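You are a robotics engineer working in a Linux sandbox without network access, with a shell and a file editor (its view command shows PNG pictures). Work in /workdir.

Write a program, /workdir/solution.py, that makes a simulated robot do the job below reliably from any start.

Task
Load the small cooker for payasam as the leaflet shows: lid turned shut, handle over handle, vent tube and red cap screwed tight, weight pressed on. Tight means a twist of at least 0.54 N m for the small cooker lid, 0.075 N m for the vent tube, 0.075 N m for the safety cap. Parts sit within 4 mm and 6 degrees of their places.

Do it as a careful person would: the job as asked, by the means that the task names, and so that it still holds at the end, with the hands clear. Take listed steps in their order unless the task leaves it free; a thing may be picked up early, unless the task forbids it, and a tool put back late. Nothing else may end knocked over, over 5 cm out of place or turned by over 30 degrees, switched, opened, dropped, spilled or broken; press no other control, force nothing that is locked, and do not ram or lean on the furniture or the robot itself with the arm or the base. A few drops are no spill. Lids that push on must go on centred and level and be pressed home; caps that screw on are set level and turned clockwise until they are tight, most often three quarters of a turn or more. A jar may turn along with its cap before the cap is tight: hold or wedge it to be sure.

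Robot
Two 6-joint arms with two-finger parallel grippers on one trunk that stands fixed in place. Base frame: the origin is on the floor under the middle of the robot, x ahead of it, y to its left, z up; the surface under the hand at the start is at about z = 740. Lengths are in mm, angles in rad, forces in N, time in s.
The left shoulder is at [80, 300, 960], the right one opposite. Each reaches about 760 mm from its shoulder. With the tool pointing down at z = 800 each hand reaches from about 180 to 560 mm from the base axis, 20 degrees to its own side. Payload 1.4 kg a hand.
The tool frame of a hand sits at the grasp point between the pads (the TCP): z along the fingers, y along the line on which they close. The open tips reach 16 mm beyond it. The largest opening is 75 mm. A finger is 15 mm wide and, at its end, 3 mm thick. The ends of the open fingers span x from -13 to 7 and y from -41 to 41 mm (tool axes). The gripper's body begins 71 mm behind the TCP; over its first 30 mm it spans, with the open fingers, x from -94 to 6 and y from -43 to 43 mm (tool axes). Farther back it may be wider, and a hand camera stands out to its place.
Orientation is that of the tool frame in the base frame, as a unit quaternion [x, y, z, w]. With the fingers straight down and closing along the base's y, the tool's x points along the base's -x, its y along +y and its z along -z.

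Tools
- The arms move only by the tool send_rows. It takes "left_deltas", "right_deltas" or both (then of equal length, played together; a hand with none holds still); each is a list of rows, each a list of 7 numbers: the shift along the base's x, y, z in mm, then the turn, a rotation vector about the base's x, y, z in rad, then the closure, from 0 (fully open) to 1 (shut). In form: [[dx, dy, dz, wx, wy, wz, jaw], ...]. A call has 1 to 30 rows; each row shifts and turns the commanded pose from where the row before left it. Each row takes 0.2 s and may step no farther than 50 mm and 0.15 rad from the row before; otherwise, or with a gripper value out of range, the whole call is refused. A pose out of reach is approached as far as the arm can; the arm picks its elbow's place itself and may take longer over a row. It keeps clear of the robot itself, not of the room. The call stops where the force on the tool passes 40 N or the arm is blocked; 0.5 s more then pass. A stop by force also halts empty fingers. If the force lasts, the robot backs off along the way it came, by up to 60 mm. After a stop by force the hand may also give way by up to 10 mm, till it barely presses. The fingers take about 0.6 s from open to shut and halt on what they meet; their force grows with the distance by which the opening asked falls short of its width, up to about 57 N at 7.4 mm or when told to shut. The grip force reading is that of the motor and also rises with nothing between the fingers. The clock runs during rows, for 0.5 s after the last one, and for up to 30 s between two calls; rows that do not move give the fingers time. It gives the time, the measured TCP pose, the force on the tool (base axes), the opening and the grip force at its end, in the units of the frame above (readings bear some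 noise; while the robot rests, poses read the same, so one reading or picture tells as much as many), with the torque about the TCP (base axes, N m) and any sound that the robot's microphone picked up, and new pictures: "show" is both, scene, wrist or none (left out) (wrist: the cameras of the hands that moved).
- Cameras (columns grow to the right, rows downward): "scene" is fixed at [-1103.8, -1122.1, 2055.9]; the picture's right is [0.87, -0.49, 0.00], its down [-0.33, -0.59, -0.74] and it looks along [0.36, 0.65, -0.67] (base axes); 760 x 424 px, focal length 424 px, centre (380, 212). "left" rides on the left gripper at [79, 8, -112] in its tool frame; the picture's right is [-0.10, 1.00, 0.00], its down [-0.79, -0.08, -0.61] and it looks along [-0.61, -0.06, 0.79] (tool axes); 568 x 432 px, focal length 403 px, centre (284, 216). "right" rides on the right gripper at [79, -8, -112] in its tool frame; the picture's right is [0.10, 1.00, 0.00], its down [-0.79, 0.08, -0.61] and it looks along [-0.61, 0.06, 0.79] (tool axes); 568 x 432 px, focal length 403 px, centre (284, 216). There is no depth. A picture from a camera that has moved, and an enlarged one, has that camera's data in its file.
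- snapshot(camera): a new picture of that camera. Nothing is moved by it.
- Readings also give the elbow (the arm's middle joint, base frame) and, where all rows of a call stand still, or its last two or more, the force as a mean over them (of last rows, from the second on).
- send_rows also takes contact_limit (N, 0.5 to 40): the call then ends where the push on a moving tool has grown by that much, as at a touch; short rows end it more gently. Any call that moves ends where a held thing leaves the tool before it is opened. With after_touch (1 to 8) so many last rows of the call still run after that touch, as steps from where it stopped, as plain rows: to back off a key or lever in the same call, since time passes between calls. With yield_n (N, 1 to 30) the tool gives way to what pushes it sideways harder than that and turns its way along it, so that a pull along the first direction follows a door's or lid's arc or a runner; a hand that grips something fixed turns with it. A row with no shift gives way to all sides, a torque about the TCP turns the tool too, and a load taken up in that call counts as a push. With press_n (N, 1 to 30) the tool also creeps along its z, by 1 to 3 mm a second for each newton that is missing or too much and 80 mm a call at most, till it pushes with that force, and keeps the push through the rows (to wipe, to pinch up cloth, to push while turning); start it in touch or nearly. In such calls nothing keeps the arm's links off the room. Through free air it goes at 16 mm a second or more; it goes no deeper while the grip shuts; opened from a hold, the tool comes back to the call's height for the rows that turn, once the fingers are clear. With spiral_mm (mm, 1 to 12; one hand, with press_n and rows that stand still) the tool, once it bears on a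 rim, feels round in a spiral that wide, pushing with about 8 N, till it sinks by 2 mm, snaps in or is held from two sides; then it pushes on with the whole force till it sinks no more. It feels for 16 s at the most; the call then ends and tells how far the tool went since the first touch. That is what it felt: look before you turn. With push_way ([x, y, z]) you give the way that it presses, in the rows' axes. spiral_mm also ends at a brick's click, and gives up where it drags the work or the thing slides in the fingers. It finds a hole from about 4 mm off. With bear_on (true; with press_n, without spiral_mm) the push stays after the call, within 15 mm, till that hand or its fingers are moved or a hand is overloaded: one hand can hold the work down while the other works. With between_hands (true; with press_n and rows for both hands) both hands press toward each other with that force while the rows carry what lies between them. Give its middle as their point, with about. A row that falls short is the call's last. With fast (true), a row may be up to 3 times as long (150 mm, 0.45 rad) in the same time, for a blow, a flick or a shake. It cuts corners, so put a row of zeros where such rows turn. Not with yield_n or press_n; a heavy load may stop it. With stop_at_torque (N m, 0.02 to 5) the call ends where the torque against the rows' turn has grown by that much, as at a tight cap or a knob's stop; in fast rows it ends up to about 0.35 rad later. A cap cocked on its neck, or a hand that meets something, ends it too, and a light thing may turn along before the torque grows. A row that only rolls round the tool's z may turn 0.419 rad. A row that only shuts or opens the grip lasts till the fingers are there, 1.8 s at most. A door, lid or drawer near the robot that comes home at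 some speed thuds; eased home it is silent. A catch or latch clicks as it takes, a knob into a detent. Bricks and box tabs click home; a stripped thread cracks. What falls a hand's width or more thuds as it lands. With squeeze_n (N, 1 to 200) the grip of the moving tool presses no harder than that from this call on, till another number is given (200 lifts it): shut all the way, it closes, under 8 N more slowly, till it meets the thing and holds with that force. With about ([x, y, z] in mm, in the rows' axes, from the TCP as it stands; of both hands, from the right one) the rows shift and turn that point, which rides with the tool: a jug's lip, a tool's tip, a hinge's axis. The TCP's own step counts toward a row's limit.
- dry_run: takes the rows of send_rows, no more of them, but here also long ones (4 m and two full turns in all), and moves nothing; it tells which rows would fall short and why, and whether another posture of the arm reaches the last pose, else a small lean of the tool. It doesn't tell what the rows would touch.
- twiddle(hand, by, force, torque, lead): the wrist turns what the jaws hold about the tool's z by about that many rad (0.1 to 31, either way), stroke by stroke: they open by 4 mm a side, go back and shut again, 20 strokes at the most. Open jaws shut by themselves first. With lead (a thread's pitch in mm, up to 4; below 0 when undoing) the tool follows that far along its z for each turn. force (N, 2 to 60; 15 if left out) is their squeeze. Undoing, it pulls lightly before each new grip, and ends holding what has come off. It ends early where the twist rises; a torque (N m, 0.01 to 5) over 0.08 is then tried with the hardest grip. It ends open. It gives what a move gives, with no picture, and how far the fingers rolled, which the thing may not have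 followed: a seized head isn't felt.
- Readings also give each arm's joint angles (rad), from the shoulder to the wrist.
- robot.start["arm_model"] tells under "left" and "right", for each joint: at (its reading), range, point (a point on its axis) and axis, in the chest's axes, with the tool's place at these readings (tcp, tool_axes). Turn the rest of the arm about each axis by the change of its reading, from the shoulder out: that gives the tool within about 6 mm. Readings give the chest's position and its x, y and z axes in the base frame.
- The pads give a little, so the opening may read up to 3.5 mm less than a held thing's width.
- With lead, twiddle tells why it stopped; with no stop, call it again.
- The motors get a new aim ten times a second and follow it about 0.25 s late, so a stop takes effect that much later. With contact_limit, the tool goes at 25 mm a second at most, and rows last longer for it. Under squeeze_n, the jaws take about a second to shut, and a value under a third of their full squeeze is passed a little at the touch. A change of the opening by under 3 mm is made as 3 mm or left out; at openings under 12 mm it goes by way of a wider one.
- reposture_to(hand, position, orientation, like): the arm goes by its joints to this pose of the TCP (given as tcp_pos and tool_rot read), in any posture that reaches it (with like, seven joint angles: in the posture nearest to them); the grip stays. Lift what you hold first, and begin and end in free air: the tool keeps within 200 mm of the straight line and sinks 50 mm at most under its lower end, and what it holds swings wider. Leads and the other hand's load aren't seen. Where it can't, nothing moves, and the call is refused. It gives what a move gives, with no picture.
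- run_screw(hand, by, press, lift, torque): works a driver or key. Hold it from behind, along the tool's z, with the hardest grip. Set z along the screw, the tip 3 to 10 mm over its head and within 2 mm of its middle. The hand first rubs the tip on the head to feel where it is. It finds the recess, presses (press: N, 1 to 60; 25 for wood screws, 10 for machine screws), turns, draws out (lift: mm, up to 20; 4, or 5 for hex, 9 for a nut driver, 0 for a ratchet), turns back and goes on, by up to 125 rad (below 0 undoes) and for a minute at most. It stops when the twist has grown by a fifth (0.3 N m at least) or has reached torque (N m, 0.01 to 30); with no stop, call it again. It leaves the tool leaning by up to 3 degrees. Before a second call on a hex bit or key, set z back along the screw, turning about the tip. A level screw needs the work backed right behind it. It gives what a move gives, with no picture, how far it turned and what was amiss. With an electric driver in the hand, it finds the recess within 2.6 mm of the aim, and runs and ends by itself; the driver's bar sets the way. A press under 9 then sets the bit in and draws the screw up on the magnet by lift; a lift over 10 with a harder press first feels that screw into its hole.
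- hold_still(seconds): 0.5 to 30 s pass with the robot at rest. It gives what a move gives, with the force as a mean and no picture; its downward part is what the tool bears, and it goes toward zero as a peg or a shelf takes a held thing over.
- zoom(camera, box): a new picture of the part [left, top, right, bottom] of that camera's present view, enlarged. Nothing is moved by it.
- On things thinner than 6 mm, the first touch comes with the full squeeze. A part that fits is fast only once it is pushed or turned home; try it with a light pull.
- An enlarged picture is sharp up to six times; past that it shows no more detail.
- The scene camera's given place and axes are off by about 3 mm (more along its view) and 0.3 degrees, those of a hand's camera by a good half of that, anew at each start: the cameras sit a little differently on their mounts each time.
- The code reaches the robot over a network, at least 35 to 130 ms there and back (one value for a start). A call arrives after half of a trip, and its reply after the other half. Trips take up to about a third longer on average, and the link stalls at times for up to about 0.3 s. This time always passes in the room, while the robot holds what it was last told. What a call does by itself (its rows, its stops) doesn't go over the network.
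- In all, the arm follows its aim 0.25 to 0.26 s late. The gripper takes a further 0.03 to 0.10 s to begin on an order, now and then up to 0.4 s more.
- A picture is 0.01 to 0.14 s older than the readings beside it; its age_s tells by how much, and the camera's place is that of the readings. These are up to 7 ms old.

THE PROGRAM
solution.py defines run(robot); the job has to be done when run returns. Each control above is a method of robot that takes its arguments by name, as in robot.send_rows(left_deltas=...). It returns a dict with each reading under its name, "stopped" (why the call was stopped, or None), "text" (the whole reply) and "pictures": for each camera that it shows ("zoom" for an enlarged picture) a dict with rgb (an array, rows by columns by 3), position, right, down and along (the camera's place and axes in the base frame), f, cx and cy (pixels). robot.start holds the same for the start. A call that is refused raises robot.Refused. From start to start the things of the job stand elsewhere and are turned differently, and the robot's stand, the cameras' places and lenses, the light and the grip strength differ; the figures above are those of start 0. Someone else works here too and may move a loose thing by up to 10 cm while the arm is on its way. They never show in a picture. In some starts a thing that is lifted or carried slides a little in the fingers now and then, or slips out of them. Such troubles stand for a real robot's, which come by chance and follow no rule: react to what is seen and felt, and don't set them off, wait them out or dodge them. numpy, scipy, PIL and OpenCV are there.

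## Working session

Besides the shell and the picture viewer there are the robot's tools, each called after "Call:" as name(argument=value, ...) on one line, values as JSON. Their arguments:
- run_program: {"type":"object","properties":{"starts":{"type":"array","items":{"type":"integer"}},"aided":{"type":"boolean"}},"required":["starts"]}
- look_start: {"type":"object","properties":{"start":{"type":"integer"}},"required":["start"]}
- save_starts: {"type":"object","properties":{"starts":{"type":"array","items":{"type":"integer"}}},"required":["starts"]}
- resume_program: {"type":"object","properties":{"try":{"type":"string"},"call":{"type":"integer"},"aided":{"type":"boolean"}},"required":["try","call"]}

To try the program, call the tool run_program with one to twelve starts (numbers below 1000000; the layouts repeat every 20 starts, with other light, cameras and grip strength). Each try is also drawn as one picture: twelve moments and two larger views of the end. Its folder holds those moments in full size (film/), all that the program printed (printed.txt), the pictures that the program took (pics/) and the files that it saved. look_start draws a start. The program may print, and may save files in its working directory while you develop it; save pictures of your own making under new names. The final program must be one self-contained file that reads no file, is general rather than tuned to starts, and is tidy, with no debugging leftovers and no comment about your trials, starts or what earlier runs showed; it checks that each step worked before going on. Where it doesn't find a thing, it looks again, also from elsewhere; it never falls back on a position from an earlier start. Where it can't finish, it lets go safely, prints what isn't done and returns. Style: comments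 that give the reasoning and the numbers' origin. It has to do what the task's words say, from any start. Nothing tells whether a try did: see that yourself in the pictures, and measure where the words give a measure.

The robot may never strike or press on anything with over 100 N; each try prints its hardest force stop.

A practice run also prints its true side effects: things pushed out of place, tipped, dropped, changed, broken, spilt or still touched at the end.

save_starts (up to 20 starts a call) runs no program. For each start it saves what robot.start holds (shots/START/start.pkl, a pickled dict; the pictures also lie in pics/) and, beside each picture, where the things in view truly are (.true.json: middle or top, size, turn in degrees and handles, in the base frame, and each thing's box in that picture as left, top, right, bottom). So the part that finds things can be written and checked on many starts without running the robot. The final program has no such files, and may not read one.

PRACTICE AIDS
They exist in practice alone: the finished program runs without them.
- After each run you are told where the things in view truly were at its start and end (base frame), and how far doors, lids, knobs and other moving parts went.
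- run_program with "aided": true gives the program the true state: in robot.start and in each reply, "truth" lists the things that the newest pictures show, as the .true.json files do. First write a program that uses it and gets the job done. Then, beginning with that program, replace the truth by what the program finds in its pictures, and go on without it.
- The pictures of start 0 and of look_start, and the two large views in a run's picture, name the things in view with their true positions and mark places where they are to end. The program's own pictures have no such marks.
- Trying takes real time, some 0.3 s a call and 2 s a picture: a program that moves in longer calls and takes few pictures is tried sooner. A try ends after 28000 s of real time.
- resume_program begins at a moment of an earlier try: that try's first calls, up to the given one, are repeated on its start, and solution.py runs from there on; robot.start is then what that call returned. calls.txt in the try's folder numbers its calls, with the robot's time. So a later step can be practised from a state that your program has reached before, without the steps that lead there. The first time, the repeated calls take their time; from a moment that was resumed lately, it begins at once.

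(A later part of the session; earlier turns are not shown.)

```bash
cd /workdir && cat exp/e11.py | cut -c1-220; echo ------; cat exp/e15.py | cut -c1-220; for r in 019 020 021 022; do echo $r; tail -n 12 runs/${r}_start0/printed.txt | cut -c1-200 | head -12; done
```

```text
def run(robot):
    E=Exp(robot,CAL0); h=E.rig.right; W=E.W; pot=W['small cooker']; R=E.R; n='small cooker lid'; lid=W[n]; h.jaw=1.
    def st(tag):
        E.see(); t=R.truth[n]; R.say(tag,'lid',lid.place-pot.place,'yaw',t['yaw'],'tilt',t['tilt'],t['foot_top_z'],'pot',pot.place[:2],R.truth['small cooker']['yaw'],'F',h.force,'M',h.read('ft_torque'),'tool',h.tool[:3,3
    h.jaw=0.
    for lean,w0 in ((0,66),(12,48),(24,48),(34,48)):
        E.see(); mid=pot.yaw+wrap(lid.yaw-pot.yaw)/2
        T=pose(Rz(mid),pot.place)@pose(Rx(lean*DEG)@Rz(np.pi)@Ry(-10*DEG)@DOWN,[125,0,107])@at(0,0,6)
        h.open_to(w0+9)
        if lean==0: h.move(T@at(0,0,-60)); h.settle(T@at(0,0,-60),1,2)
        h.move(T,8); h.settle(T,1,2); st(f'lean {lean}')
        for w in range(w0,20,-3):
            h.open_to(w); E.see(); t=R.truth; R.say('ask',w,'width',h.width,'g',h.read('gripper_force'),'rel',(t[n]['yaw']-t['small cooker']['yaw']+180)%360-180,t[n]['tilt'],t[n]['foot_top_z'],h.force)
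            if h.read('gripper_force')>14: break
        R.say('CALL',len(R.log))
    h.open_to(70); st('open'); h.move(T@at(0,0,-60)); st('clear')
    R.save()
------
def rolls(h,c):
    a=bearing(c-SHOULDER[h.side])+np.arange(-130,131,5)*DEG
    return a[h.margin(pose(Rz(a)@DOWN,c))>0.08]
def run(robot):
    E=Exp(robot,CAL0); h=E.rig.right; W=E.W; pot=W['small cooker']; R=E.R; lid=W['small cooker lid']
    for n in('dal pan','jaggery pan','cooker grid','pan cover','rubber gasket'): W[n].T=None
    n='safety cap'; t=W[n]; E.see('small cooker lid',n); stud=apply(lid.T,[-55,0,50]); dia=20
    a=rolls(h,t.place+UP*19); a=a[len(a)//2]
    P=pose(Rz(a)@DOWN,t.place+UP*(16.4+1))
    pickup(E,h,n,P,dia+14,25); h.look()
    c=stud+UP*(19.4); a=rolls(h,c); hi=a[-1]-0.2
    Q=pose(Rz(hi)@DOWN,c)
    E.go(h,raised(Q,30),(n,),None,True); h.move(raised(Q,8),8); h.settle(raised(Q,8),.5,4); h.look(); h.zoom(stud,25); E.see(n,cam=h.side)
    Q=shifted(Q,(stud-t.place)*[1,1,0]); R.say('stud',stud-[*pot.place[:2],0]); R.say('CALL',len(R.log))
    for err in ([3,0,0],[0,-2,0],[0,0,0],[-1.5,1.5,0],[0,4,0],[1,0,0]):
        S=shifted(Q,err); h.move(raised(S,6),4); h.settle(raised(S,5),.5,4); E.see(n,cam=h.side)
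        s=h.move(raised(S,-12),2,contact_limit=3); R.say('down',bool(s),gap(Q,h.tool)[0],h.force); E.see(n,cam=h.side)
        t0=E.rig.reply['time']; s=h.send(h.rest(2),press_n=8,spiral_mm=5); R.say('spiral',E.rig.reply['time']-t0,s,gap(Q,h.tool)[0],h.force,h.width,[l for l in E.rig.reply['text'].split('\n') if 'spiral' in l or 'touch' 
        h.look()
        h.move(raised(h.tool,10),3); R.say('up',h.force,h.width); E.see(n,'small cooker lid',cam=h.side)
    R.save()
019
020
021
Traceback (most recent call last):
  File "solution.py", line 930, in run
    stand(E,h,'vent tube',9,np.array([420,-380,744.]),20)
    ~~~~~^^^^^^^^^^^^^^^^^^^^^^^^^^^^^^^^^^^^^^^^^^^^^^^^
  File "solution.py", line 920, in stand
    R.say('stand',n,best[0],best[4:]); m,G,P,Q=best[:4]
                                       ^^^^^^^
ValueError: not enough values to unpack (expected 4, got 1)
022
```

```bash
cd /workdir && for r in 016 017 018 019 020; do if grep -q "lean 0" runs/${r}_start0/log.txt; then echo $r; grep '^#' runs/${r}_start0/log.txt | sed 's/  */ /g' | cut -c1-130 | head -42; fi; done; grep -n "def \|sweep" exp/e10.py exp/e9.py | head; cat exp/e10.py | cut -c1-200 | head -30
```

```text
020
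# lean 0 lid [ 1.33 0.53 112. ] yaw -170.0 tilt 0 [852.0, 902.0] pot [ 433.94 -182.2 ] 177.0 F [-0.4 0.5 -1.4] M [ 0. 0.01 -0.03] 
# ask 66 width 65.9 g 0.1 rel 13.0 0 [852.0, 902.0] [ 0.3 0.7 -0.1]
# ask 63 width 63.0 g 0.1 rel 13.0 0 [852.0, 902.0] [-1.1 -0.4 -0.2]
# ask 60 width 60.1 g 0.3 rel 13.0 0 [852.0, 902.0] [-1.4 -1.2 0.2]
# ask 57 width 56.9 g 0.1 rel 12.0 0 [852.0, 902.0] [ 1.6 0.9 -0.8]
# ask 54 width 54.4 g 2.0 rel 12.0 0 [852.0, 902.0] [-0.6 -0.4 0.2]
# ask 51 width 51.4 g 0.8 rel 10.0 0 [852.0, 902.0] [-2.1 -0.8 -0.3]
# ask 48 width 48.5 g 0.7 rel 9.0 0 [852.0, 902.0] [-1.6 -1.3 -0.8]
# ask 45 width 45.6 g 0.9 rel 8.0 0 [852.0, 902.0] [ 0.7 1. -0.1]
# ask 42 width 41.8 g 1.4 rel 5.0 0 [852.0, 902.0] [0.7 0.5 2. ]
# ask 39 width 39.1 g 1.9 rel 5.0 0 [852.0, 902.0] [0.7 0.8 0.2]
# ask 36 width 36.5 g 2.6 rel 3.0 0 [852.0, 902.0] [-0.2 -0.3 -1. ]
# ask 33 width 32.8 g 1.3 rel 1.0 0 [852.0, 902.0] [-2.4 -0.5 -0.4]
# ask 30 width 30.4 g 3.9 rel 0.0 0 [852.0, 902.0] [-0.4 -1.1 -0.5]
# ask 27 width 30.0 g 20.2 rel 0.0 0 [852.0, 902.0] [-1.2 0.2 0.1]
# CALL 37
# lean 12 lid [ 1.01 -0.73 112. ] yaw -180.0 tilt 0 [852.0, 902.0] pot [ 434.99 -182.27] -179.0 F [-1.8 -2.1 -0.9] M [-0.03 0.04 0
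# ask 48 width 48.1 g 0.1 rel -1.0 0 [852.0, 902.0] [-0.8 0. 0. ]
# ask 45 width 45.1 g 0.7 rel -1.0 0 [852.0, 902.0] [-1.4 0.6 -1.2]
# ask 42 width 43.0 g 4.9 rel 0.0 0 [852.0, 902.0] [-2.4 -1.3 -0.9]
# ask 39 width 39.1 g 0.4 rel 0.0 0 [852.0, 902.0] [0.1 1.2 0.5]
# ask 36 width 37.6 g 7.5 rel 0.0 0 [852.0, 902.0] [-2.2 -1.6 -1.4]
# ask 33 width 36.5 g 20.4 rel 0.0 0 [852.0, 902.0] [-3.4 -2.3 -0.4]
# CALL 54
# lean 24 lid [ 1. 0.9 112. ] yaw 179.0 tilt 0 [852.0, 902.0] pot [ 435.99 -183.73] 179.0 F [-3.1 2.2 10.5] M [ 0.42 -0.54 0.3 ] t
# ask 48 width 48.9 g 3.3 rel 0.0 0 [852.0, 902.0] [-2.6 0.6 6.8]
# ask 45 width 45.8 g 4.4 rel -1.0 0 [852.0, 902.0] [-3.4 0.2 7.3]
# ask 42 width 45.4 g 16.8 rel -1.0 0 [852.0, 902.0] [-7.3 0.4 8.1]
# CALL 66
# lean 34 lid [ 0.99 -0.31 112. ] yaw 177.0 tilt 0 [852.0, 902.0] pot [ 437.94 -185.2 ] 177.0 F [-12. 4.1 29.6] M [ 1.79 -2.01 0.9
# ask 48 width 49.1 g 6.5 rel -1.0 0 [852.0, 902.0] [-9.2 4. 27.4]
# ask 45 width 48.9 g 22.6 rel -1.0 0 [852.0, 902.0] [-10.1 4. 27.2]
# CALL 76
# open lid [ 0.94 -0.15 112. ] yaw 176.0 tilt 0 [852.0, 902.0] pot [ 439.94 -187.2 ] 177.0 F [-10.7 2.3 28.5] M [ 1.71 -1.9 0.86] 
# clear lid [ 0.79 0.24 112. ] yaw 170.0 tilt 0 [852.0, 902.0] pot [ 437.48 -181.57] 171.0 F [ 0.4 -1. 0. ] M [ 0.01 -0.02 -0.01] 
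exp/e10.py:1:def run(robot):
exp/e10.py:3:    def st(tag):
exp/e9.py:1:def run(robot):
exp/e9.py:3:    def st(tag):
def run(robot):
    E=Exp(robot,CAL0); h=E.rig.right; W=E.W; pot=W['small cooker']; R=E.R; n='small cooker lid'; lid=W[n]; h.jaw=1.
    def st(tag):
        E.see(); t=R.truth[n]; R.say(tag,'lid',lid.place-pot.place,'yaw',t['yaw'],'tilt',t['tilt'],t['foot_top_z'],'pot',pot.place[:2],R.truth['small cooker']['yaw'],'F',h.force,'M',h.read('ft_torque'
    T=h.tool; h.open_to(44); st('open'); h.move(raised(T,50)); st('clear'); 
    L=E.rig.left; E.go(L,pose(Rz(-60*DEG)@Ry(-35*DEG)@DOWN,[300,60,900])); L.look(); L.zoom(pot.place+UP*115,110); R.say('CALL',len(R.log))
    h.move(raised(T,1)); h.grip(); st('grip')
    T=h.tool; c=lid.place.copy()
    for k in range(1,11):
        h.move(turned(T,-UP*4*DEG*k,c)); st(f'turn {4*k}')
    L.look(); L.zoom(pot.place+UP*115,110)
    R.save()
```

```bash
cd /workdir && sed -n '1,40p' exp/e14.py | cut -c1-240; for r in 023 024; do echo $r; grep '^#' runs/${r}_start0/log.txt | sed 's/  */ /g' | cut -c1-150 | grep -v "vent tube\b.*centre" | tail -n 22; done
```

```text
def rolls(h,c):
    "yaws (about base z) at which vertical tool at c is OK"
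    a=bearing(c-SHOULDER[h.side])+np.arange(-130,131,5)*DEG
    return a[h.margin(pose(Rz(a)@DOWN,c))>0.08]
def screw(E,h,n,stud,dia,forces,zc=13,err=(0,0,0)):
    R=E.R;W=E.W;t=W[n]
    a=rolls(h,t.place+UP*19); a=a[len(a)//2]
    P=pose(Rz(a)@DOWN,t.place+UP*(16.4+3))
    pickup(E,h,n,P,dia+14,15); h.look()
    c=stud+UP*(19.4); a=rolls(h,c); R.say('rolls',a[0]/DEG,a[-1]/DEG); hi=a[-1]-0.2
    Q=pose(Rz(hi)@DOWN,c)
    E.go(h,raised(Q,30),(n,),None,True); h.move(raised(Q,8),8); h.settle(raised(Q,8),.5,4); h.look(); E.see(n,cam=h.side)
    d=(stud-t.place)*[1,1,0]; R.say('corr',d); Q=shifted(Q,d+err); h.settle(raised(Q,8),.5,4); E.see(n,cam=h.side)
    s=h.move(raised(Q,-12),2,contact_limit=4); R.say('down',bool(s),gap(Q,h.tool)[0],h.force); E.see(n,cam=h.side); h.look(); R.say('CALL',len(R.log))
    Q=raised(Q,gap(Q,h.tool)[0][2]-.5)
    for f in forces:
        h.grip(f)
        for k in range(3):
            h.follow([turned(Q,[0,0,-x*DEG],Q[:3,3]) for x in range(k*50+10,k*50+51,10)]); 
            R.snapshot(camera=h.side); R.say(' turn',f,k,h.force,h.read('ft_torque')[2],R.truth[n]['yaw'],R.truth[n]['foot_top_z'],R.truth['small cooker lid']['yaw'])
        h.open_to(dia+10); h.follow([turned(Q,[0,0,-x*DEG],Q[:3,3]) for x in range(140,-1,-10)]); h.settle(Q,.6,2); h.look()
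    h.move(raised(Q,50),10); R.say('CALL',len(R.log))

def run(robot):
    E=Exp(robot,CAL0); h=E.rig.right; W=E.W; pot=W['small cooker']; R=E.R; lid=W['small cooker lid']
    for n in('dal pan','jaggery pan','cooker grid','pan cover','rubber gasket'): W[n].T=None
    FIXTURES[1]=Thing("robot", [Box((-100, 170), (-480, 480), (700, 875)), Box((-100, 80), (-100, 100), (700, 1600))], at())
    h.open_to(60); E.see('small cooker lid','small cooker')
    t=W['whistle weight']; best=standplan(E,h,'whistle weight',14,np.array([380,-560,744.]),25); R.say(best[0],best[4:]); m,G,P,Q,w=best[:5]; n=t.name
    pickup(E,h,n,P,w+14,25); h.look()
    E.go(h,raised(Q,30),(n,),apply(inv(G),t.corners)); h.look(); E.see(n,cam=h.side)
    h.move(raised(Q,8),8); h.settle(raised(Q,8),1,2); s=h.move(raised(Q,-4),2,contact_limit=3); R.say('down',bool(s),gap(Q,h.tool)[0],h.force); E.see(n,cam=h.side)
    h.open_to(w+12); h.move(raised(h.tool,50),10); E.see(n,cam=h.side);R.say('CALL',len(R.log))
    screw(E,h,'safety cap',apply(lid.T,[-55,0,50]),20,[8,8,8,8,8,8,8,8,8,12,15,20,30])
    R.save()
023
# TRUTH vent tube rel [ 1.01 0.73 894. ] yaw -102.0 tilt 0 [894.0, 926.0] {}
# turn 15 2 [-2.82 2.34 0.5 ] [1.7 2.5 3.1] [0. 0.09 0.02] 19.3
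# TRUTH vent tube rel [ 1.01 0.73 894. ] yaw -152.0 tilt 0 [894.0, 926.0] {}
# TRUTH small cooker lid rel [ 1. 0.9 852. ] yaw 179.0 tilt 0 [852.0, 902.0] {}
# TRUTH vent tube rel [ 1.01 0.73 894. ] yaw -151.0 tilt 0 [894.0, 926.0] {}
# turn 30 0 [-2.06 -0.47 0.44] [-3. -2.1 0.3] [0.05 0.05 0. ] 18.9
# TRUTH vent tube rel [ 1.01 0.73 894. ] yaw 159.0 tilt 0 [894.0, 926.0] {}
# turn 30 1 [-3.32 0.19 0.6 ] [0.2 0.3 0.1] [0.02 0.06 0.04] 18.9
# TRUTH vent tube rel [ 1.01 0.73 893. ] yaw 108.0 tilt 0 [893.0, 925.0] {}
# turn 30 2 [-2.39 2.05 0.33] [-5.7 0.4 -0.6] [ 0.08 -0.05 0.1 ] 18.9
# TRUTH vent tube rel [ 1.01 0.73 893. ] yaw 58.0 tilt 0 [893.0, 925.0] {}
# TRUTH small cooker lid rel [ 1. 0.9 852. ] yaw 179.0 tilt 0 [852.0, 902.0] {}
# TRUTH vent tube rel [ 0.01 0.73 893. ] yaw 59.0 tilt 0 [893.0, 925.0] {}
# turn 57 0 [-1.07 -0.22 0.35] [-3.6 -1.3 0.3] [0.02 0.11 0.24] 18.7
# TRUTH vent tube rel [ 1.01 0.73 893. ] yaw 23.0 tilt 0 [893.0, 925.0] {}
# turn 57 1 [-0.32 -0.92 0.05] [-3. -0.4 -0.1] [0.05 0.07 0.24] 18.7
# TRUTH vent tube rel [ 0.45 -0.3 893. ] yaw -25.0 tilt 0 [893.0, 925.0] {}
# turn 57 2 [-1.61 1.14 0.09] [-2.4 1. 0.5] [0.01 0.02 0.27] 18.7
# TRUTH vent tube rel [ -0.8 -1.06 893. ] yaw -69.0 tilt 0 [893.0, 925.0] {}
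# TRUTH small cooker lid rel [ -0.31 -0.99 852. ] yaw 87.0 tilt 0 [852.0, 902.0] {}
# TRUTH vent tube rel [ -0.8 -1.06 893. ] yaw -69.0 tilt 0 [893.0, 925.0] {}
# CALL 141
024
# turn 8 0 [ 1.7 0.3 -0.1] 0.0 124.0 [737.0, 763.0] 87.0
# turn 8 1 [-2.1 -0.4 -1.3] 0.01 124.0 [737.0, 763.0] 87.0
# turn 8 2 [-1.2 -0.1 0. ] 0.06 124.0 [737.0, 763.0] 87.0
# turn 8 0 [-2.7 -0.9 -0.1] 0.01 124.0 [737.0, 763.0] 87.0
# turn 8 1 [1.1 0.2 0.4] 0.01 124.0 [737.0, 763.0] 87.0
# turn 8 2 [-3. 0.9 -0.3] 0.04 124.0 [737.0, 763.0] 87.0
# turn 8 0 [-2.3 0. -1.2] 0.03 124.0 [737.0, 763.0] 87.0
# turn 8 1 [-2.8 -1.1 -0.7] 0.01 124.0 [737.0, 763.0] 87.0
# turn 8 2 [-2.2 -0.9 -0.2] 0.0 124.0 [737.0, 763.0] 87.0
# turn 12 0 [-2.1 0.5 -0.4] 0.03 124.0 [737.0, 763.0] 87.0
# turn 12 1 [ 0.3 0.1 -0.5] 0.07 124.0 [737.0, 763.0] 87.0
# turn 12 2 [1.8 0.3 0.7] 0.0 124.0 [737.0, 763.0] 87.0
# turn 15 0 [-1. -0.5 -0.1] 0.04 124.0 [737.0, 763.0] 87.0
# turn 15 1 [-3.5 -0.2 -0.6] 0.03 124.0 [737.0, 763.0] 87.0
# turn 15 2 [-0.8 -0.4 0.6] 0.01 124.0 [737.0, 763.0] 87.0
# turn 20 0 [-2.4 0.5 -0.5] 0.01 124.0 [737.0, 763.0] 87.0
# turn 20 1 [-3. 0.4 -1.2] 0.04 124.0 [737.0, 763.0] 87.0
# turn 20 2 [1.1 0.3 0. ] 0.02 124.0 [737.0, 763.0] 87.0
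# turn 30 0 [-2.5 -1.2 -1.5] 0.02 124.0 [737.0, 763.0] 87.0
# turn 30 1 [-2.4 -0.2 -0.2] 0.04 124.0 [737.0, 763.0] 87.0
# turn 30 2 [ 2.3 0.5 -0.3] 0.05 124.0 [737.0, 763.0] 87.0
# CALL 208
```

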